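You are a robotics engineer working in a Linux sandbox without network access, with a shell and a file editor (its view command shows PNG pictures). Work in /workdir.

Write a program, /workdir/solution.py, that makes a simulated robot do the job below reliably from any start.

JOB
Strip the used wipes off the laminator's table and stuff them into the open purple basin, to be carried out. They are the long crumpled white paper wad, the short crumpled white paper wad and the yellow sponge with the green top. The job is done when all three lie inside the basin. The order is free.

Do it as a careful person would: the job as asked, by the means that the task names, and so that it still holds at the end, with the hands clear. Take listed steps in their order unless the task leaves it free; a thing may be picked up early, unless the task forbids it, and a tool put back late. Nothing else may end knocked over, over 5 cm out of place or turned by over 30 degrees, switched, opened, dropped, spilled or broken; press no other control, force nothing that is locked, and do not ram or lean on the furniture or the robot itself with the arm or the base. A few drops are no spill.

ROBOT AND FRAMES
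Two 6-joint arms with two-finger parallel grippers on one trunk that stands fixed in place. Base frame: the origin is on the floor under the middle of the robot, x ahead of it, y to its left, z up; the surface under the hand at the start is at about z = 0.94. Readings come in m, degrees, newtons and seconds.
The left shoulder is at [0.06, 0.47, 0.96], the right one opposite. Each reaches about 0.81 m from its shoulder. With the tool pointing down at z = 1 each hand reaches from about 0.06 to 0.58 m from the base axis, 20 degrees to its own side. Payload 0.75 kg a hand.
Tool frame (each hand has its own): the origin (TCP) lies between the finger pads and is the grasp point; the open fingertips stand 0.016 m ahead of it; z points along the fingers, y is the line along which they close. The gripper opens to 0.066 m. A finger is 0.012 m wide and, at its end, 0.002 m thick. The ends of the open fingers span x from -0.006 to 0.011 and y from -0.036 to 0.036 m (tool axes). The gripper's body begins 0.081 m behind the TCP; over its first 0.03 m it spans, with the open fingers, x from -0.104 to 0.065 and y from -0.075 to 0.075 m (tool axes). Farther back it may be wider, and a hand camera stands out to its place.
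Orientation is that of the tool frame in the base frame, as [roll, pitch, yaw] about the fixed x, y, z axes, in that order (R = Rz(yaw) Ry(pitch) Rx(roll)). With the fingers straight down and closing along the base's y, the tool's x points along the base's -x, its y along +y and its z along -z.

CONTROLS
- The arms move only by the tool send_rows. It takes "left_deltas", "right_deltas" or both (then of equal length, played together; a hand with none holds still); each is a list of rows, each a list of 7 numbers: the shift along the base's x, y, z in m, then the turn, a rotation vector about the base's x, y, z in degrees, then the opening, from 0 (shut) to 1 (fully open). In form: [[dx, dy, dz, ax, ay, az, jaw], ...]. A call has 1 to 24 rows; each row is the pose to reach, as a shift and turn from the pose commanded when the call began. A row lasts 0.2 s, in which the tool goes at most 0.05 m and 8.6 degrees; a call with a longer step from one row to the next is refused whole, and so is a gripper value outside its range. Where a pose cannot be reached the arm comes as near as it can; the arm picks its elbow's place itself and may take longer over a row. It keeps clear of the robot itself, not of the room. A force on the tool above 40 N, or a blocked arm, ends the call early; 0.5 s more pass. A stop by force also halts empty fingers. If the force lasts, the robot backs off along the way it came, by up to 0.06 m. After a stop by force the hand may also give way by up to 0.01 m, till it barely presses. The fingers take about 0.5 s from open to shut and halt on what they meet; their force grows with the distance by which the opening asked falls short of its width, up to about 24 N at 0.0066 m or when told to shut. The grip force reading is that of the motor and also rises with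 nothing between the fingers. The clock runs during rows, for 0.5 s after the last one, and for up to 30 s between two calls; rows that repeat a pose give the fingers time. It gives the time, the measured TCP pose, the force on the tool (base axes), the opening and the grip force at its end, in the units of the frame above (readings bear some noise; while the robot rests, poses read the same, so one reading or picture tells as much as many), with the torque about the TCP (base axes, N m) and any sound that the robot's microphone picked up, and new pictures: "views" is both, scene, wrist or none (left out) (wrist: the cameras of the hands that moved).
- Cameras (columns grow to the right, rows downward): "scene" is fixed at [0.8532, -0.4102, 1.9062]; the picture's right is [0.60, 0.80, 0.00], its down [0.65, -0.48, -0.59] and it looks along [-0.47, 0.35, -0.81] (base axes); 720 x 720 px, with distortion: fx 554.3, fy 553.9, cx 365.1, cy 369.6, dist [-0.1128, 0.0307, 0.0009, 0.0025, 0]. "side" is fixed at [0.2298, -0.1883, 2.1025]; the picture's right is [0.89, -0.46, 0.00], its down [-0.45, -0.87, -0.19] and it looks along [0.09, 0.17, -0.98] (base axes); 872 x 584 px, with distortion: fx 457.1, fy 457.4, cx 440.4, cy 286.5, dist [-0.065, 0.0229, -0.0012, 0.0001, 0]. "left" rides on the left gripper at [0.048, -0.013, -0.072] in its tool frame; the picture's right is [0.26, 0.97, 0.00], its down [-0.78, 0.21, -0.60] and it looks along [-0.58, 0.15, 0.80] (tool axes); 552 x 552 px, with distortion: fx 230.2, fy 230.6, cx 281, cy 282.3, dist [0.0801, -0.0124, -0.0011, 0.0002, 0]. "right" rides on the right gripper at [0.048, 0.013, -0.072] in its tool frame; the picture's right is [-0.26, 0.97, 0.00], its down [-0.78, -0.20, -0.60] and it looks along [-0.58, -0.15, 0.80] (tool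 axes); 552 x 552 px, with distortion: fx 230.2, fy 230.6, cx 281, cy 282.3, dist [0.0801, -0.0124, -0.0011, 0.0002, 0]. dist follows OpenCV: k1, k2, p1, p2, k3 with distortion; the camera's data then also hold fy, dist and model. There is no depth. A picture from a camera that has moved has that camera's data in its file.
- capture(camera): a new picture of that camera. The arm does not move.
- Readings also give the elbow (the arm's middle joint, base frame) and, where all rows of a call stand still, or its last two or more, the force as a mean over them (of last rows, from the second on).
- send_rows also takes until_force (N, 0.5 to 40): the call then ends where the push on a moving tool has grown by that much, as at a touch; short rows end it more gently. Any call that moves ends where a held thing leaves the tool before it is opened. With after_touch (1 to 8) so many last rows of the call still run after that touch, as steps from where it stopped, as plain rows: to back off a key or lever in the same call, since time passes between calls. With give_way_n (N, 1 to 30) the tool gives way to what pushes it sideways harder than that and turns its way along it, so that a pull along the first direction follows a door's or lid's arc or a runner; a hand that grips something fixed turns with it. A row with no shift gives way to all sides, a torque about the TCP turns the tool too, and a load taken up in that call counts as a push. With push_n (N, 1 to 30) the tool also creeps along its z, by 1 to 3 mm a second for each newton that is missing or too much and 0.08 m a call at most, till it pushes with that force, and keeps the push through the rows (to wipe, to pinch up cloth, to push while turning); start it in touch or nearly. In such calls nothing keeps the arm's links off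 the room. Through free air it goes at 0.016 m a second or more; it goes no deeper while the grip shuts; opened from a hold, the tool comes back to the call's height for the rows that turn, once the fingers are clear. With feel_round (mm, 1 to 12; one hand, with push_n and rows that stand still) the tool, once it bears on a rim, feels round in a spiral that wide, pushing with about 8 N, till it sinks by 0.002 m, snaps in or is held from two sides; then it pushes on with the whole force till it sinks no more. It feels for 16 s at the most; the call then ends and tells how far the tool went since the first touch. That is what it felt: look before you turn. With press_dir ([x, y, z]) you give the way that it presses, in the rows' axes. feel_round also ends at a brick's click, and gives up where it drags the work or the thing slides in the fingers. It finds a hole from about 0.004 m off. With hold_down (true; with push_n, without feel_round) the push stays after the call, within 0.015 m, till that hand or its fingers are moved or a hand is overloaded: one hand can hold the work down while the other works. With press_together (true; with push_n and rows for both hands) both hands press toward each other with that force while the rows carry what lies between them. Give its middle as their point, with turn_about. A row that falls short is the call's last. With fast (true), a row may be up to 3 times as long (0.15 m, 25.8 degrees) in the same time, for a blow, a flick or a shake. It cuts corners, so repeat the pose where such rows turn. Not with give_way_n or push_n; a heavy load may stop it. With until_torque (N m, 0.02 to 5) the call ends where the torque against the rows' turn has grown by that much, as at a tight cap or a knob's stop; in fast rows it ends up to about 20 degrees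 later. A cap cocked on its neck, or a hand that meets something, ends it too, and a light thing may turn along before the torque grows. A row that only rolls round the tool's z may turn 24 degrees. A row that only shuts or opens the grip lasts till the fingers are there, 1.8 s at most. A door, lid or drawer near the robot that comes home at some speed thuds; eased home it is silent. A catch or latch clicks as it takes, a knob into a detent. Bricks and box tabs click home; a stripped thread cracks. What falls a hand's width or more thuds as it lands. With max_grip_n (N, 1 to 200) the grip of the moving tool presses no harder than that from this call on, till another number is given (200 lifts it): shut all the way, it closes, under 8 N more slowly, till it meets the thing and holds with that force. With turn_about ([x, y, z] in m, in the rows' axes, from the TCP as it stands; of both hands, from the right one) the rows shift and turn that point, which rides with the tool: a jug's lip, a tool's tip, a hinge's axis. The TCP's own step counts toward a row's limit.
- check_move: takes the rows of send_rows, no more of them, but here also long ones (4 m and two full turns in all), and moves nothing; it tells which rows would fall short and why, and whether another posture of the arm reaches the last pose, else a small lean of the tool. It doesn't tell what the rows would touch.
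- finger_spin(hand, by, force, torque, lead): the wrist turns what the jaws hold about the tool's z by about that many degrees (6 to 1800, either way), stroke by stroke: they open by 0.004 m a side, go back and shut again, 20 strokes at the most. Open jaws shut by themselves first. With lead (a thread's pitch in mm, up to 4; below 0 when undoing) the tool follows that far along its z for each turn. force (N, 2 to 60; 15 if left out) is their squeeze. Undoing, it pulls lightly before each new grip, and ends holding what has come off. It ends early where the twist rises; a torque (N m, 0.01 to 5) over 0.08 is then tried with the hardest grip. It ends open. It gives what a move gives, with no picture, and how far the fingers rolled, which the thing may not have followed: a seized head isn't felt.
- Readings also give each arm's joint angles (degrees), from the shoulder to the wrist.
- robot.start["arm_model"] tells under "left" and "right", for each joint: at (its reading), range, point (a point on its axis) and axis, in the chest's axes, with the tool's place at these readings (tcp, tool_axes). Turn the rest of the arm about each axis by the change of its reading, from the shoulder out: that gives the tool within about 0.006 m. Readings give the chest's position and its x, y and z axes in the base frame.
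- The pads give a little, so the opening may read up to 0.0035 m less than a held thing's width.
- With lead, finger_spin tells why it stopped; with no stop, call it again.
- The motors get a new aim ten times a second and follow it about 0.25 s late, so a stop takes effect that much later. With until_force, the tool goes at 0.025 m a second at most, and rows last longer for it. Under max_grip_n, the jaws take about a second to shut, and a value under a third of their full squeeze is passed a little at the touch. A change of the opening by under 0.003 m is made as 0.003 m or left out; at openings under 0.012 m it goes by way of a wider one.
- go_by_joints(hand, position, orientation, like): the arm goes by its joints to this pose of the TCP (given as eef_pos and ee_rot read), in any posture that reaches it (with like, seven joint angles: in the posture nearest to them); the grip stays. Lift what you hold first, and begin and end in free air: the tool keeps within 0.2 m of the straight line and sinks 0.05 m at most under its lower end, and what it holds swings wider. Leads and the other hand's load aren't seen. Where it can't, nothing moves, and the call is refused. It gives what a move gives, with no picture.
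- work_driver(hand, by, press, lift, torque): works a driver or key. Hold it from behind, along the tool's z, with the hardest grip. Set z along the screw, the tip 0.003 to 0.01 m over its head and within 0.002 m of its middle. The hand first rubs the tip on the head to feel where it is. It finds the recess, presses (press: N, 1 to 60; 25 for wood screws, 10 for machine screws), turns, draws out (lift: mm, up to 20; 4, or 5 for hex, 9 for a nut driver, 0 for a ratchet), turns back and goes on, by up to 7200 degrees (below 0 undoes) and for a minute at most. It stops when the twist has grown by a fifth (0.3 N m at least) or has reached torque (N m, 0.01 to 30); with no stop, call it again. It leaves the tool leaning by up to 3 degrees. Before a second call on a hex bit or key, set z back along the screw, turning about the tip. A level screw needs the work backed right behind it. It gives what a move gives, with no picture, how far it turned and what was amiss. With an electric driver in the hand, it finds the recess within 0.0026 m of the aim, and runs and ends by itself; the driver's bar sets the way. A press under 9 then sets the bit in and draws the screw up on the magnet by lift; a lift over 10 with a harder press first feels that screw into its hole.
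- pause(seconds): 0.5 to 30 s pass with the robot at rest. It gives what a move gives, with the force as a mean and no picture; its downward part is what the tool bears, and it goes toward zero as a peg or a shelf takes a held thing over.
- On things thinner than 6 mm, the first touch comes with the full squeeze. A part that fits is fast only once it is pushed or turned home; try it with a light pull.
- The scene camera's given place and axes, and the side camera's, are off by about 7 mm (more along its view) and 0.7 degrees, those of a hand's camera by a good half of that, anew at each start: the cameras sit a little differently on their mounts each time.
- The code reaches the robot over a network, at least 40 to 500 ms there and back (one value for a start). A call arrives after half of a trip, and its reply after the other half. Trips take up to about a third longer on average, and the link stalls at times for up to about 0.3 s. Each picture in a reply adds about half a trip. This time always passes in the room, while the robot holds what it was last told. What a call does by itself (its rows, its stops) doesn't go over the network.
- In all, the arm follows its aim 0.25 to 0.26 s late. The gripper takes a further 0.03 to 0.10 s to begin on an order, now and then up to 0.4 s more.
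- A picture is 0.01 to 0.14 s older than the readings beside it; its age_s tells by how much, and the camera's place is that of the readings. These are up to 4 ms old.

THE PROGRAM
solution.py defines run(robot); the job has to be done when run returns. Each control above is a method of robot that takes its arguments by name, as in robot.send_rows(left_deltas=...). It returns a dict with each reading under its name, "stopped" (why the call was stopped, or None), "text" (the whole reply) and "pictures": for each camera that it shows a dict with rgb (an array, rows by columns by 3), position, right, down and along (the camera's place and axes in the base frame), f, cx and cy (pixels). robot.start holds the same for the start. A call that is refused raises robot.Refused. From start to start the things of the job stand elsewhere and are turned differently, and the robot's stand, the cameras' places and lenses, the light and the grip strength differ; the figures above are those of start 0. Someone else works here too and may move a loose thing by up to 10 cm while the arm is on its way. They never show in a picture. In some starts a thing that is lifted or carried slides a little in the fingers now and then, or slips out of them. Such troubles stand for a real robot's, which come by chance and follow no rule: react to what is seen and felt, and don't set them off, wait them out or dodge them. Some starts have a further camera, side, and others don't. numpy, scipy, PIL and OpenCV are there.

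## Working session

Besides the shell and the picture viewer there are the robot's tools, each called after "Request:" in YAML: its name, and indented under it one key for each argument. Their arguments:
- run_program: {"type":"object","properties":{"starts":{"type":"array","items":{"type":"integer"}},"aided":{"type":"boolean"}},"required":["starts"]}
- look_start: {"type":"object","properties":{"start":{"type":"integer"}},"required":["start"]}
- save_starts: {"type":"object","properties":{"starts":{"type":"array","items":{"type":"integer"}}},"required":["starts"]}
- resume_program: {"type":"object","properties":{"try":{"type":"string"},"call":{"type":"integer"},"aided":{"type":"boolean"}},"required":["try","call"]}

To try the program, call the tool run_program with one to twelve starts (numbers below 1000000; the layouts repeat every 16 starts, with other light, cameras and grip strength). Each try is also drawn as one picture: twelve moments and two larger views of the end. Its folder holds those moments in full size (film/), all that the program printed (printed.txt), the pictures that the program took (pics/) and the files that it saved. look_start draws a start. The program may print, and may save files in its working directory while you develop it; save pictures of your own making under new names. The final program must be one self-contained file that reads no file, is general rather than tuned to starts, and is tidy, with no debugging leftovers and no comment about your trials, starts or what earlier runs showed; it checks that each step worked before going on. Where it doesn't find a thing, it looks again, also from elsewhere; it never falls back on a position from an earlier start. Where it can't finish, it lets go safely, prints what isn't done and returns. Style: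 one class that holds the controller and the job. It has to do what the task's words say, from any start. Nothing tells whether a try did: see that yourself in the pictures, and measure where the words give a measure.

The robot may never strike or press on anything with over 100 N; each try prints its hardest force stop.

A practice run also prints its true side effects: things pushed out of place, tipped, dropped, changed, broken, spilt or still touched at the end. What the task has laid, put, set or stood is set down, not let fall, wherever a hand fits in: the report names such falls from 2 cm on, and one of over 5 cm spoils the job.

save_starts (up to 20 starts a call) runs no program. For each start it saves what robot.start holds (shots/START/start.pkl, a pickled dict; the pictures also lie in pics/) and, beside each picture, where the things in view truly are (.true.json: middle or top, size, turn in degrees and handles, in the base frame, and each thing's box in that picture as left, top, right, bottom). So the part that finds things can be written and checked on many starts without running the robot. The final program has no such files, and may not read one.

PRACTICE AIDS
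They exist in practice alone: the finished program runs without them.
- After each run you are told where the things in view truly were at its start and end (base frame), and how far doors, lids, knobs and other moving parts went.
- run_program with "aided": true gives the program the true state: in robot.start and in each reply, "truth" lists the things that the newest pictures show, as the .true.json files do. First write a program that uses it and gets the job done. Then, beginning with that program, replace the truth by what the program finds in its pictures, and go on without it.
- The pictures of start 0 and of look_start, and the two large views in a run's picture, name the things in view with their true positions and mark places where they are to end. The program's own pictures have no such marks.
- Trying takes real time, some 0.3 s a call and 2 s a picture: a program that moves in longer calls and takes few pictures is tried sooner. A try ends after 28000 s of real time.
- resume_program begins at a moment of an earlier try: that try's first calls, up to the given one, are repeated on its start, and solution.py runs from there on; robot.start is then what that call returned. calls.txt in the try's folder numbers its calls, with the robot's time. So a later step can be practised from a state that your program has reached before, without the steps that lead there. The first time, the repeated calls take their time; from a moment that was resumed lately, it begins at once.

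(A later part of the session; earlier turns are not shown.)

```bash
cd /workdir && ls && wc -l dev/core.py solution.py && cat dev/core.py
```

```text
dev
mk.sh
pics
runs
shots
solution.py
start0
tools_truth.py
   974 dev/core.py
   971 solution.py
  1945 total
"""Strips the used wipes off the laminator's table and lays them into the purple basin.

The fixed cameras give the rough layout. Each hand then measures its own camera and the basin,
lines up on a wipe by sight, carries it on a path planned clear of the basin and of the pile of
sheets, lowers it and looks into the basin to see that it has arrived.
"""
from types import SimpleNamespace as Record

import cv2
import numpy as np
from scipy.optimize import least_squares
from scipy.spatial import ConvexHull
from scipy.spatial.distance import cdist
from scipy.spatial.transform import Rotation
from scipy.stats import iqr

# The room, in metres. A wipe's sizes are (length, width, height) for each way in which it can lie, the usual one first.
# The fingertips take it at the height tips, within slack of its middle; it needs room below it to come free of them.
TABLE = 0.94
PILE_TOP = 1.17
FLOOR_RADIUS, MOUTH_RADIUS, RIM_RADIUS = 0.115, 0.160, 0.174
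FLOOR_HEIGHT, RIM_HEIGHT = 0.004, 0.126
WIPES = {
    "long wad": Record(colour="white", sizes=[(0.223, 0.054, 0.044)], boxy=False, tips=0.003, slack=0.081, room=0.012),
    "short wad": Record(colour="white", sizes=[(0.122, 0.060, 0.042)], boxy=False, tips=0.005, slack=0.021, room=0.012),
    "sponge": Record(colour="green", sizes=[(0.093, 0.0635, 0.032), (0.093, 0.032, 0.0635), (0.0635, 0.032, 0.093)],
                     boxy=True, tips=0.011, slack=0.016, room=0.024),
}

# The arms. Joints: waist, shoulder, elbow, forearm roll, wrist pitch, wrist roll.
SHOULDERS = {"left": np.array([0.06, 0.47, 0.96]), "right": np.array([0.06, -0.47, 0.96])}
UPPER_ARM, FOREARM, WRIST_TO_TCP = 0.3059, 0.300, 0.200
JOINT_LOW = np.radians([-100, -150, 27, -110, 20, -160])
JOINT_HIGH = np.radians([100, -14, 155, 110, 120, 160])
EASY_ELBOW = np.radians(42)
# How far the command has to lead each joint against friction, going down and going up in angle.
LEAD_DOWN = np.radians([-0.2, -1.8, -1.0, -0.2, -0.1, -0.25])
LEAD_UP = np.radians([0.2, 0.4, -0.1, 0.2, 0.5, 0.25])
CHAIN_TO_TOOL = np.array([[0.0, 0.0, 1.0], [0.0, 1.0, 0.0], [-1.0, 0.0, 0.0]])
TOOL_DOWN = np.diag([-1.0, 1.0, -1.0])
GRIP_FORCE = 16
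SAFE_ROLL = np.radians(22)
EMPTY_OPENING = 0.004
HOVER_HEIGHT = 0.14
MARGIN = 0.035
GLARE = np.log(246)
# Points at which the hands' cameras are aimed in turn to overlook the whole table.
SEARCH_POINTS = [("left", 0.4, 0.25), ("left", 0.7, 0.3), ("left", 0.6, 0.0), ("left", 0.3, 0.0),
                 ("right", 0.4, -0.25), ("right", 0.7, -0.3), ("right", 0.45, -0.6), ("right", 0.3, 0.0)]

# The open hand as balls (x, y, z, radius) in the tool frame, the fingers first; then balls
# (distance from the wrist, radius) along the forearm.
FINGER_BALLS = 6
HAND_BALLS = np.array(
    [[x, side * y, z, r] for x, y, z, r in
     [(0.005, 0.035, 0.011, 0.005), (0.004, 0.039, -0.005, 0.011), (0.002, 0.046, -0.026, 0.017),
      (0.0, 0.052, -0.050, 0.024), (0.0, 0.048, -0.078, 0.030), (0.0, 0.036, -0.105, 0.030)]
     for side in (-1, 1)]
    + [[0.0, 0.0, -0.09, 0.034], [0.0, 0.0, -0.125, 0.033], [0.0, 0.0, -0.16, 0.032], [0.0, 0.0, -0.2, 0.033],
       [-0.083, 0.0, -0.107, 0.032], [0.053, 0.011, -0.081, 0.014], [0.053, -0.011, -0.081, 0.014]])
FOREARM_BALLS = np.array([[0.05, 0.034], [0.10, 0.042], [0.15, 0.034], [0.21, 0.030], [0.28, 0.038]])
# The end of the open finger on the tool's +y side.
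FINGER_END = np.array([[x, y, z] for xs, ys, z in [((-0.0003, 0.0100), (0.0332, 0.0347), 0.016),
                                                   ((-0.0058, 0.0153), (0.0332, 0.0563), -0.020)]
                       for x in xs for y in ys])


def changed(record, **fields):
    return Record(**{**vars(record), **fields})


def turn(axis, angle):
    """Rotation matrices about a coordinate axis."""
    angle = np.asarray(angle, float)
    a, b = (axis + 1) % 3, (axis + 2) % 3
    matrix = np.zeros(angle.shape + (3, 3))
    matrix[..., axis, axis] = 1
    matrix[..., a, a] = matrix[..., b, b] = np.cos(angle)
    matrix[..., b, a] = np.sin(angle)
    matrix[..., a, b] = -matrix[..., b, a]
    return matrix


def attitude(heading, pitch=0.0, roll=0.0):
    """Tool axes with the fingers down, leant toward the heading by pitch and sideways by roll."""
    return turn(2, heading) @ turn(1, -np.asarray(pitch)) @ turn(0, roll) @ TOOL_DOWN


def forward(hand, joints):
    """TCP, tool axes and elbow for joint angles."""
    q = np.moveaxis(joints, -1, 0)
    frame = turn(2, q[0]) @ turn(1, q[1])
    elbow = SHOULDERS[hand] + UPPER_ARM * frame[..., 0]
    frame = frame @ turn(1, q[2])
    wrist = elbow + FOREARM * frame[..., 0]
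    axes = frame @ turn(0, q[3]) @ turn(1, q[4]) @ turn(0, q[5]) @ CHAIN_TO_TOOL
    return wrist + WRIST_TO_TCP * axes[..., 2], axes, elbow


def inverse(hand, tcp, axes):
    """Elbow-up joint angles for a tool pose; out of reach, the elbow's angle comes out negative."""
    x, y, z = np.moveaxis(tcp - WRIST_TO_TCP * axes[..., 2] - SHOULDERS[hand], -1, 0)
    cosine = (x * x + y * y + z * z - UPPER_ARM ** 2 - FOREARM ** 2) / (2 * UPPER_ARM * FOREARM)
    elbow = np.arccos(np.clip(cosine, -1, 1))
    waist = np.arctan2(y, x)
    shoulder = -np.arctan2(z, np.hypot(x, y)) - np.arctan2(FOREARM * np.sin(elbow), UPPER_ARM + FOREARM * np.cos(elbow))
    m = np.swapaxes(turn(2, waist) @ turn(1, shoulder + elbow), -1, -2) @ axes @ CHAIN_TO_TOOL.T
    return np.stack([waist, shoulder, elbow - np.maximum(cosine - 1, 0), np.arctan2(m[..., 1, 0], -m[..., 2, 0]),
                     np.arccos(np.clip(m[..., 0, 0], -1, 1)), np.arctan2(m[..., 0, 1], m[..., 0, 2])], -1)


def strain(joints):
    """Cost of postures near the joints' ends. A stretched arm reads its own friction as a high force."""
    beyond = np.maximum(JOINT_LOW - joints, 0) + np.maximum(joints - JOINT_HIGH, 0)
    return 200 * beyond.sum(-1) + 25 * np.maximum(EASY_ELBOW - joints[..., 2], 0) ** 2


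def body(hand, joints, load=None):
    """Centres and radii of the balls that cover the hand, the forearm and, last, what the hand holds."""
    tcp, axes, elbow = forward(hand, joints)
    wrist = tcp - WRIST_TO_TCP * axes[..., 2]
    load = np.zeros((0, 4)) if load is None else load
    in_hand, in_load = (tcp[..., None, :] + b[:, :3] @ np.swapaxes(axes, -1, -2) for b in (HAND_BALLS, load))
    in_arm = wrist[..., None, :] + (elbow - wrist)[..., None, :] * FOREARM_BALLS[:, :1] / FOREARM
    return np.concatenate([in_hand, in_arm, in_load], -2), np.r_[HAND_BALLS[:, 3], FOREARM_BALLS[:, 1], load[:, 3]]


def wipe_balls(wipe):
    """Balls (x, y, z, radius) that fill a wipe where it lies."""
    length, width, height = wipe.size
    radius = min(width, height) / 2
    along = np.linspace(-1, 1, int(length / 0.028) + 1) * (length / 2 - 0.7 * radius)
    spots = np.array([[a, side * (width / 2 - radius), side * max(height - width, 0) / 2]
                      for a in along for side in ((-1, 1) if wipe.boxy else (0,))])
    return np.c_[wipe.centre + spots @ turn(2, wipe.yaw).T, np.full(len(spots), radius)]


def wipe_hull(size, boxy):
    """Points on a wipe's surface about its middle: a box with round corners, or a plump spindle."""
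    half = np.array(size) / 2
    angles = np.linspace(0, 2 * np.pi, 16, endpoint=False) + np.pi / 16
    ring = np.c_[np.cos(angles), np.sin(angles)]
    if boxy:
        outline = np.sign(ring) * (half[:2] - 0.007) + 0.007 * ring
        return np.array([[x, y, z] for x, y in outline for z in (-half[2], half[2])])
    along = np.sin(np.linspace(-np.pi / 2, np.pi / 2, 13))
    return np.array([[a, *(point * (1 - abs(a) ** 2.4) ** 0.5)] for a in along for point in ring]) * half


def grasp_depth(wipe):
    """How far the fingertips go down past a wipe's top."""
    return min(wipe.size[2] - WIPES[wipe.name].tips, 0.042)


def grasp_pose(wipe, choice, height=0.0):
    """The tool's pose for a choice (place along the wipe, spin, pitch, roll), drawn back to a height."""
    along, spin, pitch, roll = np.moveaxis(choice, -1, 0)
    axes = attitude(wipe.yaw + spin, pitch, roll)
    fingers = axes[..., 2]
    tips = np.r_[FINGER_END[:4], FINGER_END[:4] * [1, -1, 1]]
    depth = grasp_depth(wipe) + 0.016 * np.abs(np.sin(roll))
    rise = wipe.size[2] / 2 - depth - (axes[..., 2, :] @ tips.T).min(-1) + height
    middle = wipe.centre + along[..., None] * turn(2, wipe.yaw)[:, 0]
    return middle + fingers * (rise / np.minimum(fingers[..., 2], -0.2))[..., None], axes


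def skew(choice):
    """The angle by which the shutting fingers turn the wipe."""
    closing = attitude(*np.moveaxis(choice, -1, 0)[1:])[..., 1]
    return half_turns(np.arctan2(-closing[..., 0], closing[..., 1]))


def squeeze(gaps, margin):
    """Cost that rises steeply as gaps close to less than a margin."""
    return (np.maximum(1 - gaps / margin, 0) ** 3).sum(-1)


def segment_distance(points, start, end):
    way = np.subtract(end, start)
    share = np.clip((points - start) @ way / (way @ way), 0, 1)
    return np.linalg.norm(points - start - share[..., None] * way, axis=-1)


def half_turns(angle):
    """An angle brought to within a quarter turn of zero: a wipe looks the same from both ends."""
    return (angle + np.pi / 2) % np.pi - np.pi / 2


def project(view, points):
    """Pixels of base-frame points; points behind the lens land far outside the picture."""
    local = (points - view.lens) @ view.axes
    x, y = np.moveaxis(local[..., :2] / np.maximum(local[..., 2:], 1e-3), -1, 0)
    k1, k2, p1, p2, k3 = view.dist
    r2 = np.minimum(x * x + y * y, 3.0)
    gain = 1 + r2 * (k1 + r2 * (k2 + r2 * k3))
    bent = np.stack([x * gain, y * gain], -1)
    bent += (r2 < 3.0)[..., None] * np.stack([2 * p1 * x * y + p2 * (r2 + 2 * x * x),
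                                              2 * p2 * x * y + p1 * (r2 + 2 * y * y)], -1)
    return np.where(local[..., 2:] > 0, bent * view.matrix.diagonal()[:2] + view.matrix[:2, 2], -1e4)


def rays(view, pixels):
    """Base-frame directions through pixels."""
    flat = cv2.undistortPoints(np.asarray(pixels, float).reshape(-1, 1, 2), view.matrix, view.dist)[:, 0]
    return np.c_[flat, np.ones(len(flat))] @ view.axes.T


def sample(view, image, points, hidden):
    """An image's values at base-frame points, NaN where they can't be seen."""
    u, v = np.moveaxis(np.rint(project(view, points)).astype(int), -1, 0)
    rows, columns = np.clip(v, 0, image.shape[0] - 1), np.clip(u, 0, image.shape[1] - 1)
    return np.where((rows == v) & (columns == u) & ~hidden[rows, columns], image[rows, columns], np.nan)


def silhouette(view, points):
    """The pixels that the convex hull of base-frame points covers."""
    mask = np.zeros(view.hidden.shape, np.uint8)
    cv2.fillConvexPoly(mask, cv2.convexHull(np.clip(project(view, points), -2e4, 2e4).astype(np.int32)), 1)
    return mask > 0


def blur(image, sigma):
    return cv2.GaussianBlur(image.astype(np.float32), (0, 0), sigma)


def disc(radius):
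    return cv2.getStructuringElement(cv2.MORPH_ELLIPSE, (2 * int(radius) + 1,) * 2)


def grow(mask, radius):
    return cv2.dilate(mask.astype(np.uint8), disc(radius)) > 0


def edge_pixels(mask, hidden):
    """Points on a mask's outer edge, without those at hidden parts or at the picture's border."""
    doubled = cv2.resize(mask.astype(np.uint8), None, fx=2, fy=2, interpolation=cv2.INTER_NEAREST)
    contours = cv2.findContours(doubled, cv2.RETR_EXTERNAL, cv2.CHAIN_APPROX_NONE)[0]
    points = np.concatenate([np.zeros((0, 2), int)] + [contour[::4, 0] for contour in contours])
    blocked = hidden.copy()
    blocked[[0, -1]] = blocked[:, [0, -1]] = True
    return points[~grow(blocked, 3)[points[:, 1] // 2, points[:, 0] // 2]] / 2 - 0.25


def outline_error(directions, points):
    """How far rays from the origin pass outside the convex hull of points, in metres."""
    middle = points.mean(0)
    distance = np.linalg.norm(middle)
    across = np.linalg.svd(middle[None])[2][1:].T * distance
    sides = ConvexHull(points @ across / (points @ middle)[:, None]).equations
    flat = directions @ across / np.maximum(directions @ middle, 1e-6)[:, None]
    return (flat @ sides[:, :2].T + sides[:, 2]).max(1) * distance


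def fit(errors, spread, noise):
    """Robust fit of offsets expected within about the spread; gives them and the share of errors that fit."""
    spread = np.asarray(spread, float)
    found = np.zeros(len(spread))
    for scale in (4 * noise, noise):
        def residuals(units):
            error = errors(units * spread) / scale
            return np.r_[np.sign(error) * np.sqrt(np.log1p(error ** 2) * 60 / len(error)), units]
        found = least_squares(residuals, found, max_nfev=25, ftol=1e-4).x
    return found * spread, np.mean(np.abs(errors(found * spread)) < 2.5 * noise)


def grid(xs, ys, z):
    return np.stack(np.broadcast_arrays(xs[:, None], ys[None, :], z), -1)


def contrast_map(plan, size, yaw, cell):
    """For each cell of a plan view: how well a wipe that lay there at this yaw would stand out all round."""
    half = np.array(size[:2]) / 2
    inner = [np.array([[a + da, b] for da in (-0.13, 0.13) for b in (-0.3, 0.3)]) * half for a in (-0.55, 0, 0.55)]
    outer = [np.c_[np.cos(angles), np.sin(angles)] * (half + 0.028)
             for angles in np.radians(np.arange(0, 360, 45)[:, None] + [-14, 0, 14])]
    margin = int((half[0] + 0.03) / cell) + 1
    padded = np.pad(plan, margin, constant_values=np.nan)

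    def level(points):
        steps = np.rint(points @ turn(2, yaw)[:2, :2].T / cell).astype(int) + margin
        return np.mean([padded[i:i + plan.shape[0], j:j + plan.shape[1]] for i, j in steps], 0)

    inside, around = np.array([level(p) for p in inner]), np.array([level(p) for p in outer])
    seen = (np.isfinite(inside).sum(0) >= 2) & (np.isfinite(around).sum(0) >= 5)
    wipe = np.where(seen, np.fmin.reduce(inside), 0)
    around = np.sort(np.nan_to_num(around, nan=-9), 0)
    ground = (2 * around[-3] + around[-1]) / 3
    return np.where(seen, (wipe - ground) * (0.4 + 0.2 * np.isfinite(inside).sum(0)), 0), (wipe + around[-4]) / 2


class WipeClearer:
    def __init__(self, robot):
        self.robot = robot
        self.reply = robot.start
        self.random = np.random.default_rng(0)
        self.arms = {hand: Record(home=self.joints(hand), goal=self.joints(hand), lead=np.zeros(6),
                                  load=None, pickup=None, lens_shift=None) for hand in SHOULDERS}
        self.fixed = [name for name in robot.start["pictures"] if name not in SHOULDERS]
        self.hand = None
        self.basin = None
        # Until the pile of sheets has been seen, all the room ahead of the left hand counts as taken by it.
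        self.pile, self.pile_seen = self.pose("left")[0][:2] + [0.08, -0.07], False
        self.filling = np.zeros((0, 4))
        self.filled = {"white": 0.0, "green": 0.0}
        self.wipes = {}
        self.decoys = []
        self.stowed = set()
< truncated lines 320-687 >
...each into the basin")
        return joints

    def plan_route(self, hand, goal):
        """A smooth curve of postures from where the arm is to a goal, above the basin's rim as far as can be."""
        ends = np.array([self.joints(hand), goal])

        def curve(choices, count):
            t = np.linspace(0, 1, count)[:, None]
            return (ends[0] + t * (ends[1] - ends[0])
                    + 3 * t * (1 - t) * ((1 - t) * choices[:, None, :6] + t * choices[:, None, 6:]))

        def cost(choices):
            joints = curve(choices, 22)
            gaps = self.gaps(hand, joints)
            near = 3 * squeeze(gaps.walls, MARGIN) + squeeze(gaps.loose, 0.012) + squeeze(gaps.table, 0.02)
            low = 6 * np.maximum(RIM_HEIGHT + 0.02 - gaps.table.min(-1), 0)
            return (near + low + strain(joints)).sum(-1) / 4 + 2 * np.square(choices).sum(-1)

        needed = min(self.gaps(hand, ends).walls.min() - 0.004, 0.008)
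        for lift in (0.1, 0.3, 0.5):
            choice, _ = self.search(cost, [0, -lift, 0, 0, 0, 0] * 2, [0.1, 0.12, 0.12] * 4, rounds=22, count=84)
            joints = curve(choice[None], 60)[0]
            if self.gaps(hand, joints).walls.min() > needed and joints[:, 2].min() > JOINT_LOW[2] - 0.08:
                return joints
        raise RuntimeError("there is no clear way for the arm")

    def lookout(self, hand, target, pitch):
        """A posture from which the hand's camera overlooks a place, with hand and load above the rim."""
        way = target[:2] - SHOULDERS[hand][:2]
        axes = attitude(np.arctan2(way[1], way[0]), pitch)
        load = self.arms[hand].load
        hang = 0 if load is None else (load[:, 3] - load[:, :3] @ axes[2]).max()
        height = TABLE + RIM_HEIGHT + max(0.095, hang + 0.05)
        distance = np.linalg.norm(way)
        for reach in np.arange(max(distance - 0.145, 0.25), 0.2, -0.01):
            joints = inverse(hand, np.r_[SHOULDERS[hand][:2] + way * reach / distance, height], axes)
            if joints[2] > EASY_ELBOW and self.gaps(hand, joints).walls.min() > 0.025:
                break
        return joints

    # Moving

    def holding(self, hand):
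        return self.reply[hand + "_opening"] > EMPTY_OPENING

    def follow(self, hand, path, pace=0.028, look=False):
        """Drives an arm through postures, leading its joints against their friction; with look, gives its view."""
        arm = self.arms[hand]
        path = np.r_[[self.joints(hand)], path]
        tcp, axes, _ = forward(hand, path)
        turns = Rotation.from_matrix(axes[1:] @ np.swapaxes(axes[:-1], 1, 2)).magnitude()
        steps = np.maximum(np.linalg.norm(np.diff(tcp, axis=0), axis=1) / pace, turns / np.radians(5))
        progress = np.r_[0, np.cumsum(steps + 1e-6)]
        strides = np.r_[0.5, np.ones(int(progress[-1])), 0.55, 0.25, 0.1, 0]
        marks = np.cumsum(strides) / strides.sum() * progress[-1]
        path = np.array([np.interp(marks, progress, angles) for angles in path.T]).T
        stops = 0
        while len(path):
            part, before = path[:24], self.joints(hand)
            lead = wanted = arm.lead + 0.4 * (arm.goal - before)
            origin, origin_axes, _ = forward(hand, before + lead)
            rows = []
            for joints in part:
                change = 6 * (joints - before)
                wanted = np.clip(wanted + change, np.minimum(LEAD_DOWN, wanted + np.abs(change)),
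                                 np.maximum(LEAD_UP, wanted - np.abs(change)))
                lead = lead + np.clip(wanted - lead, -0.012, 0.012)
                arm.goal, arm.lead, before = joints, lead, joints
                tcp, axes, _ = forward(hand, joints + lead)
                twist = Rotation.from_matrix(axes @ origin_axes.T).as_rotvec(degrees=True)
                rows.append(np.r_[tcp - origin, twist, arm.load is None].tolist())
            self.reply = self.robot.send_rows(**{hand + "_deltas": rows})
            stopped = self.reply["stopped"]
            if stopped:
                self.reply = self.robot.pause(seconds=1.0)
                arm.goal, arm.lead, stops = self.joints(hand), np.zeros(6), stops + 1
            if arm.load is not None and not self.holding(hand):
                arm.load = None
                raise RuntimeError("it slipped out of the fingers")
            if not stopped:
                path = path[24:]
            elif stops < 4 and self.joints(hand)[2] < EASY_ELBOW:
                here = self.joints(hand)
                path = path[np.linalg.norm(part - here, axis=1).argmin():]
                path = np.r_[[(here + path[0]) / 2], path]
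            else:
                raise RuntimeError(stopped)
        return self.capture(hand) if look else None

    def go(self, hand, goal, **manner):
        """A move to a posture on a route clear of the room."""
        return self.follow(hand, self.plan_route(hand, goal), **manner)

    def slide(self, hand, tcp, axes, pace=0.02, look=False):
        """A straight move of the tool."""
        start, start_axes = self.pose(hand)
        shares = np.linspace(0, 1, 9)[1:, None]
        twists = Rotation.from_rotvec(shares * Rotation.from_matrix(axes @ start_axes.T).as_rotvec()).as_matrix()
        return self.follow(hand, inverse(hand, start + shares * (tcp - start), twists @ start_axes), pace, look)

    def set_jaws(self, hand, opening):
        rows = [[0, 0, 0, 0, 0, 0, opening]] * (3 if opening else 6)
        self.reply = self.robot.send_rows(**{hand + "_deltas": rows}, max_grip_n=GRIP_FORCE)

    def let_go(self, hand):
        """Opens the fingers and draws them back. A wipe can cling between them, so they shut again to feel for it."""
        self.arms[hand].load = None
        tcp, axes = self.pose(hand)
        self.set_jaws(hand, 1)
        for back in (0.03, 0.03, 0.045, 0.045, 0.06) if tcp[2] < TABLE + RIM_HEIGHT else ():
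            self.slide(hand, tcp - back * axes[:, 2], axes)
            self.set_jaws(hand, 0)
            clings = self.holding(hand)
            self.set_jaws(hand, 1)
            if not clings:
                return

    def park(self):
        if self.hand is not None:
            self.go(self.hand, self.arms[self.hand].home)
            self.hand = None

    # The job

    def survey(self, hand):
        """Looks into the basin with a hand's camera. From then on places are measured as that arm reaches them."""
        arm = self.arms[hand]
        if self.hand != hand:
            self.park()
            self.hand = hand
        for _ in range(3):
            view = self.go(hand, self.lookout(hand, self.basin, 0.52), look=True)
            if arm.lens_shift is None:
                arm.lens_shift = self.measure_lens(view)
                view = self.capture(hand)
            seen = self.see_basin(view)
            if seen is None:
                self.look_round()
                continue
            moved, self.basin = np.linalg.norm(seen.foot - self.basin), seen.foot
            if moved < 0.04:
                view.axes = Rotation.from_rotvec([*seen.lean, 0]).as_matrix() @ view.axes
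                view.lens = view.tcp + Rotation.from_rotvec([*seen.lean, 0]).apply(view.lens - view.tcp)
                return view
        raise RuntimeError("the hand's camera doesn't show the basin")

    def locate(self, name):
        """Where a wipe lies. If the fixed cameras don't show it, the arms move aside and the hands' cameras search."""
        self.look_round()
        for hand, *place in sorted(SEARCH_POINTS, key=lambda point: point[0] != (self.hand or "left")):
            if name in self.wipes and self.wipes[name].trust > (0.25 if WIPES[name].boxy else 0.4):
                break
            if hand != self.hand:
                self.see_filling(self.survey(hand))
            self.look_round(self.go(hand, self.lookout(hand, np.array(place), 0.0), look=True))
        if name not in self.wipes:
            raise RuntimeError("it is nowhere in sight")
        return self.wipes[name]

    def sight(self, view, wipe, close):
        """The wipe as the hand's camera shows it now, near where it was."""
        found = self.see_wipes(view, [wipe.name], wipe.centre)[:1]
        followed = self.trace(view, wipe, self.covered(view)) if close else None
        if followed is not None and followed.share > (found[0].share + 0.08 if found else 0.55):
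            found = [followed]
        if not found:
            self.forget(wipe.name)
            raise RuntimeError("it isn't under the hand")
        seen = found[0]
        seen.yaw, seen.trust = wipe.yaw + half_turns(seen.yaw - wipe.yaw), seen.score * seen.credit
        if not wipe.boxy:  # One picture says little about a wad's ragged ends, and the less the flatter the view.
            ray, shift = seen.centre - view.lens, seen.centre - wipe.centre
            weight = min(2 * ray[2] ** 2 / (ray @ ray), 1)
            seen.yaw = wipe.yaw + weight * (seen.yaw - wipe.yaw)
            lengthwise = turn(2, seen.yaw)[:, 0]
            seen.centre = seen.centre - (1 - weight / 2) * (shift @ lengthwise) * lengthwise
        self.wipes[wipe.name] = seen
        return seen

    def line_up(self, hand, wipe):
        """Brings the open fingers by sight to just above a wipe; gives the wipe's place and the grasp."""
        for approach in range(5):
            planned = wipe
            choice, price = self.plan_grasp(hand, wipe)
            if not np.isfinite(price):
                self.forget(wipe.name)
                raise RuntimeError("the hand can't get at it")
            leeway = 0.008 if approach == 0 and price > 2.5 else 0.03  # A tight grasp needs a closer look first.
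            view = self.go(hand, inverse(hand, *grasp_pose(wipe, choice, HOVER_HEIGHT)), look=True)
            if self.note_basin():
                continue
            last = grasp_depth(wipe) + 0.012 + 0.04 * abs(np.sin(choice[3]))
            for height in (0.085, last, last, last, None):
                wipe = self.sight(view, wipe, wipe is not planned)
                moved = np.linalg.norm(wipe.centre - planned.centre) > leeway or abs(wipe.yaw - planned.yaw) > 0.25
                if moved or wipe.size != planned.size:
                    break
                tcp, axes = self.pose(hand)
                aim, aim_axes = grasp_pose(wipe, choice, last)
                miss = np.abs((aim - tcp) @ axes)
                askew = abs(aim_axes[:, 0] @ axes[:, 1])
                if height is None or (miss < [0.008, 0.002 if wipe.boxy else 0.003, 0.012]).all() and askew < 0.06:
                    return wipe, choice
                view = self.slide(hand, *grasp_pose(wipe, choice, height), look=True)
        self.forget(wipe.name)
        raise RuntimeError("it doesn't stay in place")

    def grip(self, hand, wipe):
        """Shuts the fingers on a wipe; gives its place and the grasp."""
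        arm = self.arms[hand]
        wipe, choice = self.line_up(hand, wipe)
        self.slide(hand, *grasp_pose(wipe, choice), pace=0.008)
        self.set_jaws(hand, 0)
        if not self.holding(hand):
            self.forget(wipe.name)
            raise RuntimeError("the fingers shut on nothing")
        tcp, axes = arm.pickup = self.pose(hand)
        balls = wipe_balls(self.wipes.pop(wipe.name))
        arm.load = np.c_[(balls[:, :3] - tcp) @ turn(2, skew(choice)).T @ axes, balls[:, 3]]
        return wipe, choice

    def pick(self, hand, wipe):
        """Lifts a wipe. One that a hand reaches only by leaning far sideways is first drawn nearer and taken anew."""
        wipe, choice = self.grip(hand, wipe)
        shift = self.plan_draw(hand) if abs(choice[3]) > SAFE_ROLL else None
        if shift is not None:
            tcp, axes = self.pose(hand)
            self.slide(hand, tcp + shift + [0, 0, 0.002], axes, pace=0.01)
            self.arms[hand].load = None
            self.set_jaws(hand, 1)
            self.wipes[wipe.name] = changed(wipe, centre=wipe.centre + shift, yaw=wipe.yaw + skew(choice))
            self.slide(hand, tcp + shift - 0.08 * axes[:, 2], axes)
            wipe, choice = self.grip(hand, self.wipes[wipe.name])
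        self.slide(hand, *grasp_pose(wipe, choice, 0.035), pace=0.012)
        self.note_basin()

    def stow(self, hand, name):
        """Carries the load to the basin, sees whether that still stands where it did, and lays the load in."""
        for _ in range(3):
            self.survey(hand)
            self.go(hand, self.plan_release(hand, WIPES[name].room), pace=0.016)
            if not self.note_basin(tolerance=0.055):
                self.let_go(hand)
                return
        raise RuntimeError("the basin doesn't stay in place")

    def transfer(self, hand, wipe):
        self.pick(hand, wipe)
        self.stow(hand, wipe.name)

    def put_back(self, hand):
        """Sets what a hand holds down where it was picked up."""
        tcp, axes = self.arms[hand].pickup
        self.go(hand, inverse(hand, tcp - 0.1 * axes[:, 2], axes))
        self.slide(hand, tcp + [0, 0, 0.005], axes, pace=0.012)

    def clear(self, name):
        """Takes one wipe into the basin and looks whether it has arrived, also when it was lost on the way."""
        wipe = self.locate(name)
        hand = min(SHOULDERS, key=lambda side: self.plan_grasp(side, wipe)[1])
        if hand != self.hand:
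            self.see_filling(self.survey(hand))
        kind = WIPES[name]
        before = self.filled[kind.colour]
        released = self.attempt(f"Moving the {name}", self.transfer, hand, wipe)
        if not released:
            for _ in range(2):
                if self.arms[hand].load is None or self.attempt(f"Putting the {name} back", self.put_back, hand):
                    break
            self.let_go(hand)
        self.see_filling(self.survey(hand))
        gain = (self.filled[kind.colour] - before) / np.prod(kind.sizes[0][:2])
        if (0.1 if released else 0.22) < gain < 2.5:
            self.stowed.add(name)
            self.wipes.pop(name, None)

    def attempt(self, what, step, *arguments):
        """Runs a step and tells whether it went through."""
        try:
            step(*arguments)
        except (RuntimeError, ValueError, self.robot.Refused) as trouble:
            print(f"{what} broke off: {trouble}")
            return False
        return True

    def work(self):
        tries = dict.fromkeys(WIPES, 0)
        while todo := [name for name in WIPES if name not in self.stowed and tries[name] < 6]:
            name = min(todo, key=lambda name: tries[name] // 2)
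            tries[name] += 1
            self.attempt(f"Clearing the {name}", self.clear, name)
        for _ in range(2):
            self.attempt("Parking the arm", self.park)
        left = [name for name in WIPES if name not in self.stowed]
        print("Not done, not seen in the basin: " + ", ".join(left) if left else "All three wipes lie in the basin.")


def run(robot):
    WipeClearer(robot).work()
```

```bash
cd /workdir && sed -n 318,510p dev/core.py
```

```text
    def capture(self, name):
        return self.view(name, self.robot.capture(camera=name)["pictures"][name])

    def view(self, name, picture):
        """A picture with its camera, its colour measures and the parts of it that the robot hides."""
        red, green, blue = np.moveaxis(np.log(blur(picture["rgb"], 0.9) + 6), -1, 0)
        fx, fy = picture["f"], picture.get("fy", picture["f"])
        low, high = np.minimum(np.minimum(red, green), blue), np.maximum(np.maximum(red, green), blue)
        view = Record(
            name=name, lens=np.array(picture["position"], float),
            axes=np.array([picture["right"], picture["down"], picture["along"]], float).T,
            matrix=np.array([[fx, 0, picture["cx"]], [0, fy, picture["cy"]], [0, 0, 1]]),
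            dist=np.array(picture.get("dist", np.zeros(5)), float), red=red,
            colours={"white": low - np.maximum(high - low - 0.15, 0), "green": np.maximum(2 * green - red - blue, 0.1)},
            purple=np.minimum(red - 0.15, blue) - green > 0.18, yellow=np.minimum(red, green) - blue > 0.35,
            hidden=np.zeros(red.shape, bool))
        if name in SHOULDERS:
            view.tcp, view.tool = self.pose(name)
            shift = self.arms[name].lens_shift
            view.lens += 0 if shift is None else view.tool @ shift
            finger = np.r_[FINGER_END, [[x, y, -0.06] for x in (-0.03, 0.022) for y in (0.0332, 0.08)]]
            for side in (-1, 1):
                view.hidden |= silhouette(view, view.tcp + finger * [1, side, 1] @ view.tool.T)
            view.hidden = grow(view.hidden, 16 if shift is None else 4)
            if view.purple.any():  # The dark fingers mirror the basin's colour.
                view.purple &= ~grow(view.hidden, 12) | (red > np.median(red[view.purple]) - 0.6)
        mask = np.zeros(red.shape, np.uint8)
        for hand in set(SHOULDERS) - {name}:
            centres, radii = body(hand, self.joints(hand), self.arms[hand].load)
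            upper_arm = np.linspace(SHOULDERS[hand], forward(hand, self.joints(hand))[2], 8)
            for centre, radius in zip(np.r_[centres, upper_arm], np.r_[radii, np.full(8, 0.03)]):
                depth = (centre - view.lens) @ view.axes[:, 2]
                if depth > 0.1:
                    pixel = tuple(int(value) for value in project(view, centre))
                    cv2.circle(mask, pixel, int((radius + 0.015) * fx / depth), 1, -1)
        view.hidden |= mask > 0
        return view

    # Finding things

    def measure_lens(self, view):
        """Where a hand's camera really sits on its mount, from the fingertips seen against the basin."""
        edges = edge_pixels(view.purple, np.zeros_like(view.hidden))
        lens = (view.lens - view.tcp) @ view.tool
        fingers = []
        for side in (-1, 1):
            tip = project(view, view.tcp + view.tool @ [0.005, side * 0.033, 0.016])
            near = edges[np.linalg.norm(edges - tip, axis=1) < 45]
            if len(near) < 25:
                return None
            fingers.append((rays(view, near) @ view.tool, FINGER_END * [1, side, 1] - lens))
        shift, share = fit(lambda v: np.concatenate([outline_error(d, points - v) for d, points in fingers]),
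                           [0.005, 0.005, 0.005], 0.0005)
        return shift if share > 0.55 else None

    def see_basin(self, view):
        """The middle of the basin's foot as one picture shows it, and how much of the rim bears that out."""
        count, labels, stats, _ = cv2.connectedComponentsWithStats((view.purple & ~view.hidden).astype(np.uint8))
        if count < 2 or stats[1:, 4].max() < 1500:
            return None
        mask = np.isin(labels, 1 + np.flatnonzero(stats[1:, 4] > 0.08 * stats[1:, 4].max()))
        hull = np.zeros(mask.shape, np.uint8)
        cv2.fillConvexPoly(hull, cv2.convexHull(cv2.findNonZero(mask.astype(np.uint8))), 1)
        edges = edge_pixels(mask, view.hidden | (cv2.erode(hull, disc(8)) > 0))
        if len(edges) < 40:
            return None
        directions = rays(view, edges)
        angles = np.linspace(0, 2 * np.pi, 60, endpoint=False)
        shape = np.array([[r * np.cos(a), r * np.sin(a), z] for a in angles
                          for r, z in ((RIM_RADIUS, RIM_HEIGHT), (FLOOR_RADIUS + 0.004, 0))])
        on_hand = view.name in SHOULDERS
        if on_hand and self.basin is not None:
            guess, pivot = self.basin, view.tcp
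        else:
            ray = rays(view, np.argwhere(hull).mean(0)[::-1])[0]
            guess = view.lens + ray * (TABLE + 0.8 * RIM_HEIGHT - view.lens[2]) / ray[2]
            guess[2], pivot = TABLE, view.tcp if on_hand else view.lens

        def errors(v):
            lean = Rotation.from_rotvec([v[3], v[4], 0]).as_matrix()
            return outline_error(directions @ lean.T, shape + guess + v[:3] - pivot - lean @ (view.lens - pivot))

        offsets, share = fit(errors, [0.1, 0.1, 0.008, 0.06, 0.06] if on_hand else [0.1, 0.1, 0.002, 1e-4, 1e-4], 0.002)
        weight = share * min(len(edges) / np.count_nonzero(hull) ** 0.5, 1.5)
        return Record(foot=guess + [*offsets[:2], 0], lean=offsets[3:], weight=weight) if weight > 0.25 else None

    def see_filling(self, view):
        """Notes where things lie in the basin, and how much of its floor each colour covers."""
        steps = np.arange(-0.13, 0.131, 0.01)
        cells = self.basin + grid(steps, steps, 0.03)
        cells = cells[np.linalg.norm(cells - self.basin, axis=-1) < 0.135]
        taken = sample(view, ~view.purple, cells, view.hidden) > 0.5
        green = sample(view, view.colours["green"], cells, view.hidden) > 0.35
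        self.filled = {"white": (taken & ~green).sum() * 1e-4, "green": (taken & green).sum() * 1e-4}
        spots = np.unique(np.round((cells[taken] - self.basin) / 0.02), axis=0) * [0.02, 0.02, 0] + [0, 0, 0.03]
        self.filling = np.c_[spots, np.full(len(spots), 0.014)]

    def covered(self, view):
        """Pixels in which the table can't be seen: behind the robot, or behind or in the basin."""
        basin = np.zeros(view.hidden.shape, np.uint8)
        count, labels, stats, _ = cv2.connectedComponentsWithStats(view.purple.astype(np.uint8))
        parts = np.isin(labels, 1 + np.flatnonzero(stats[1:, 4] > 400))
        if parts.any():
            cv2.fillConvexPoly(basin, cv2.convexHull(cv2.findNonZero(parts.astype(np.uint8))), 1)
        return view.hidden | (basin > 0)

    def spot(self, view, name, near=None):
        """Places on the table where a picture shows something like the named wipe, the clearest first."""
        kind, cell, hidden = WIPES[name], 0.005, self.covered(view)
        if near is None:
            xs, ys = np.arange(0.1, 0.98, cell), np.arange(-0.85, 0.8, cell)
        else:
            xs, ys = (np.arange(-0.28, 0.28, cell) + value for value in near[:2])
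        found = []
        for size in kind.sizes:
            cells = grid(xs, ys, TABLE + size[2] / 2)
            plan = sample(view, blur(view.colours[kind.colour], 1.0), cells, hidden).astype(np.float32)
            allowed = np.any([np.linalg.norm(cells - shoulder, axis=-1) < 0.78 for shoulder in SHOULDERS.values()], 0)
            allowed &= cells[..., 0] > 0.24
            if near is not None:
                allowed &= np.linalg.norm(cells[..., :2] - near[:2], axis=-1) < 0.15
            allowed &= (cells[..., 1] < self.pile[1]) | (cells[..., 0] < self.pile[0] - 0.04)
            if kind.boxy and near is None:
                yellow = sample(view, grow(view.yellow, 1), cells, hidden) > 0
                allowed = allowed * np.where(grow(yellow, 0.06 / cell), 1, 0.4)
            yaws = np.radians(np.arange(0, 180, 10))
            scores, levels = (np.array(maps) for maps in zip(*[contrast_map(plan, size, yaw, cell) for yaw in yaws]))
            scores = np.array([cv2.blur(score.astype(np.float32), (3, 3)) for score in scores]) * allowed
            for _ in range(3):
                k, i, j = np.unravel_index(scores.argmax(), scores.shape)
                if scores[k, i, j] < 0.2:
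                    break
                rough = Record(name=name, boxy=kind.boxy, size=size, centre=cells[i, j], yaw=yaws[k],
                               contrast=scores[k, i, j], level=levels[k, i, j])
                found.append(self.match(view, rough, hidden))
                scores[:, np.linalg.norm(cells - cells[i, j], axis=-1) < size[0] / 2 + 0.02] = 0
        return sorted((wipe for wipe in found if wipe is not None), key=lambda wipe: -wipe.score)

    def match(self, view, rough, hidden):
        """The best fit to an outline among all the ways in which the wipe can lie."""
        best, ray = None, rough.centre - view.lens
        for size in WIPES[rough.name].sizes:
            centre = view.lens + ray * (TABLE + size[2] / 2 - view.lens[2]) / ray[2]
            for spin in (0, 1, -1) if rough.boxy else (0,):
                if best is None or best.share < 0.95:
                    seen = self.trace(view, changed(rough, size=size, centre=centre, yaw=rough.yaw + spin), hidden)
                    if seen is not None and (best is None or seen.share > best.share + 0.03):
                        best = seen
        return best

    def trace(self, view, wipe, hidden):
        """Fits a wipe's shape to its outline in a picture, starting from where it is thought to lie."""
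        shape = wipe_hull(wipe.size, wipe.boxy)
        points = wipe.centre + shape @ turn(2, wipe.yaw).T
        pixels_per_m = view.matrix[0, 0] / np.linalg.norm(wipe.centre - view.lens)
        mask = (view.colours[WIPES[wipe.name].colour] > wipe.level) & ~hidden
        cracks = 0.003 if wipe.boxy else 0.0015
        mask = cv2.morphologyEx(mask.astype(np.uint8), cv2.MORPH_CLOSE, disc(cracks * pixels_per_m))
        mask = cv2.morphologyEx(mask, cv2.MORPH_OPEN, disc(max(0.002 * pixels_per_m, 1)))
        region = silhouette(view, wipe.centre + shape * (1 + 0.05 / np.array(wipe.size)) @ turn(2, wipe.yaw).T)
        labels = cv2.connectedComponents(mask * region)[1]
        overlap = np.bincount(labels[silhouette(view, points)], minlength=2)[1:]
        blob = labels == 1 + overlap.argmax()
        edges = edge_pixels(blob, hidden)
        if overlap.max() < 20 or len(edges) < 15:
            return None
        core = cv2.erode(blob.astype(np.uint8), disc(max(0.005 * pixels_per_m, 2))) > 0
        shades = view.red[core if core.sum() > 10 else blob]
        # Flat paper is evenly lit, a wad only where it is overexposed; the belt's green stripes have no yellow side.
        plain = view.yellow[grow(blob, 2)].mean() < 0.03 if wipe.boxy else iqr(shades) < 0.065
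        if plain and not wipe.boxy and np.percentile(shades, 75) < GLARE:
            return None
        directions = rays(view, edges[::len(edges) // 200 + 1])
        on_hand = view.name in SHOULDERS
        pivot = view.tcp if on_hand else view.lens

        def errors(v):
            lean = Rotation.from_rotvec([v[4], v[5], 0]).as_matrix()
            placed = wipe.centre + v[:3] + shape @ turn(2, wipe.yaw + v[3]).T
            return outline_error(directions @ lean.T, placed - pivot - lean @ (view.lens - pivot))

        sharp = on_hand and wipe.boxy
        offsets, share = fit(errors, [0.03, 0.03, 0.002 if sharp else 1e-4, 0.4] + [0.05 if sharp else 1e-4] * 2,
                             0.0012 if sharp else 0.003)
        if share < 0.5:
            return None
        in_sight = np.isfinite(sample(view, mask, points, hidden)).mean()
        return changed(wipe, centre=wipe.centre + offsets[:3], yaw=wipe.yaw + offsets[3], share=share,
                       credit=0.25 if plain else 1,
                       score=min(wipe.contrast, 1) * share ** 3 * (0.4 + 0.6 * in_sight))

    def see_wipes(self, view, names, near=None):
        """What one picture shows of the named wipes. A part of one wad doesn't count as the other."""
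```

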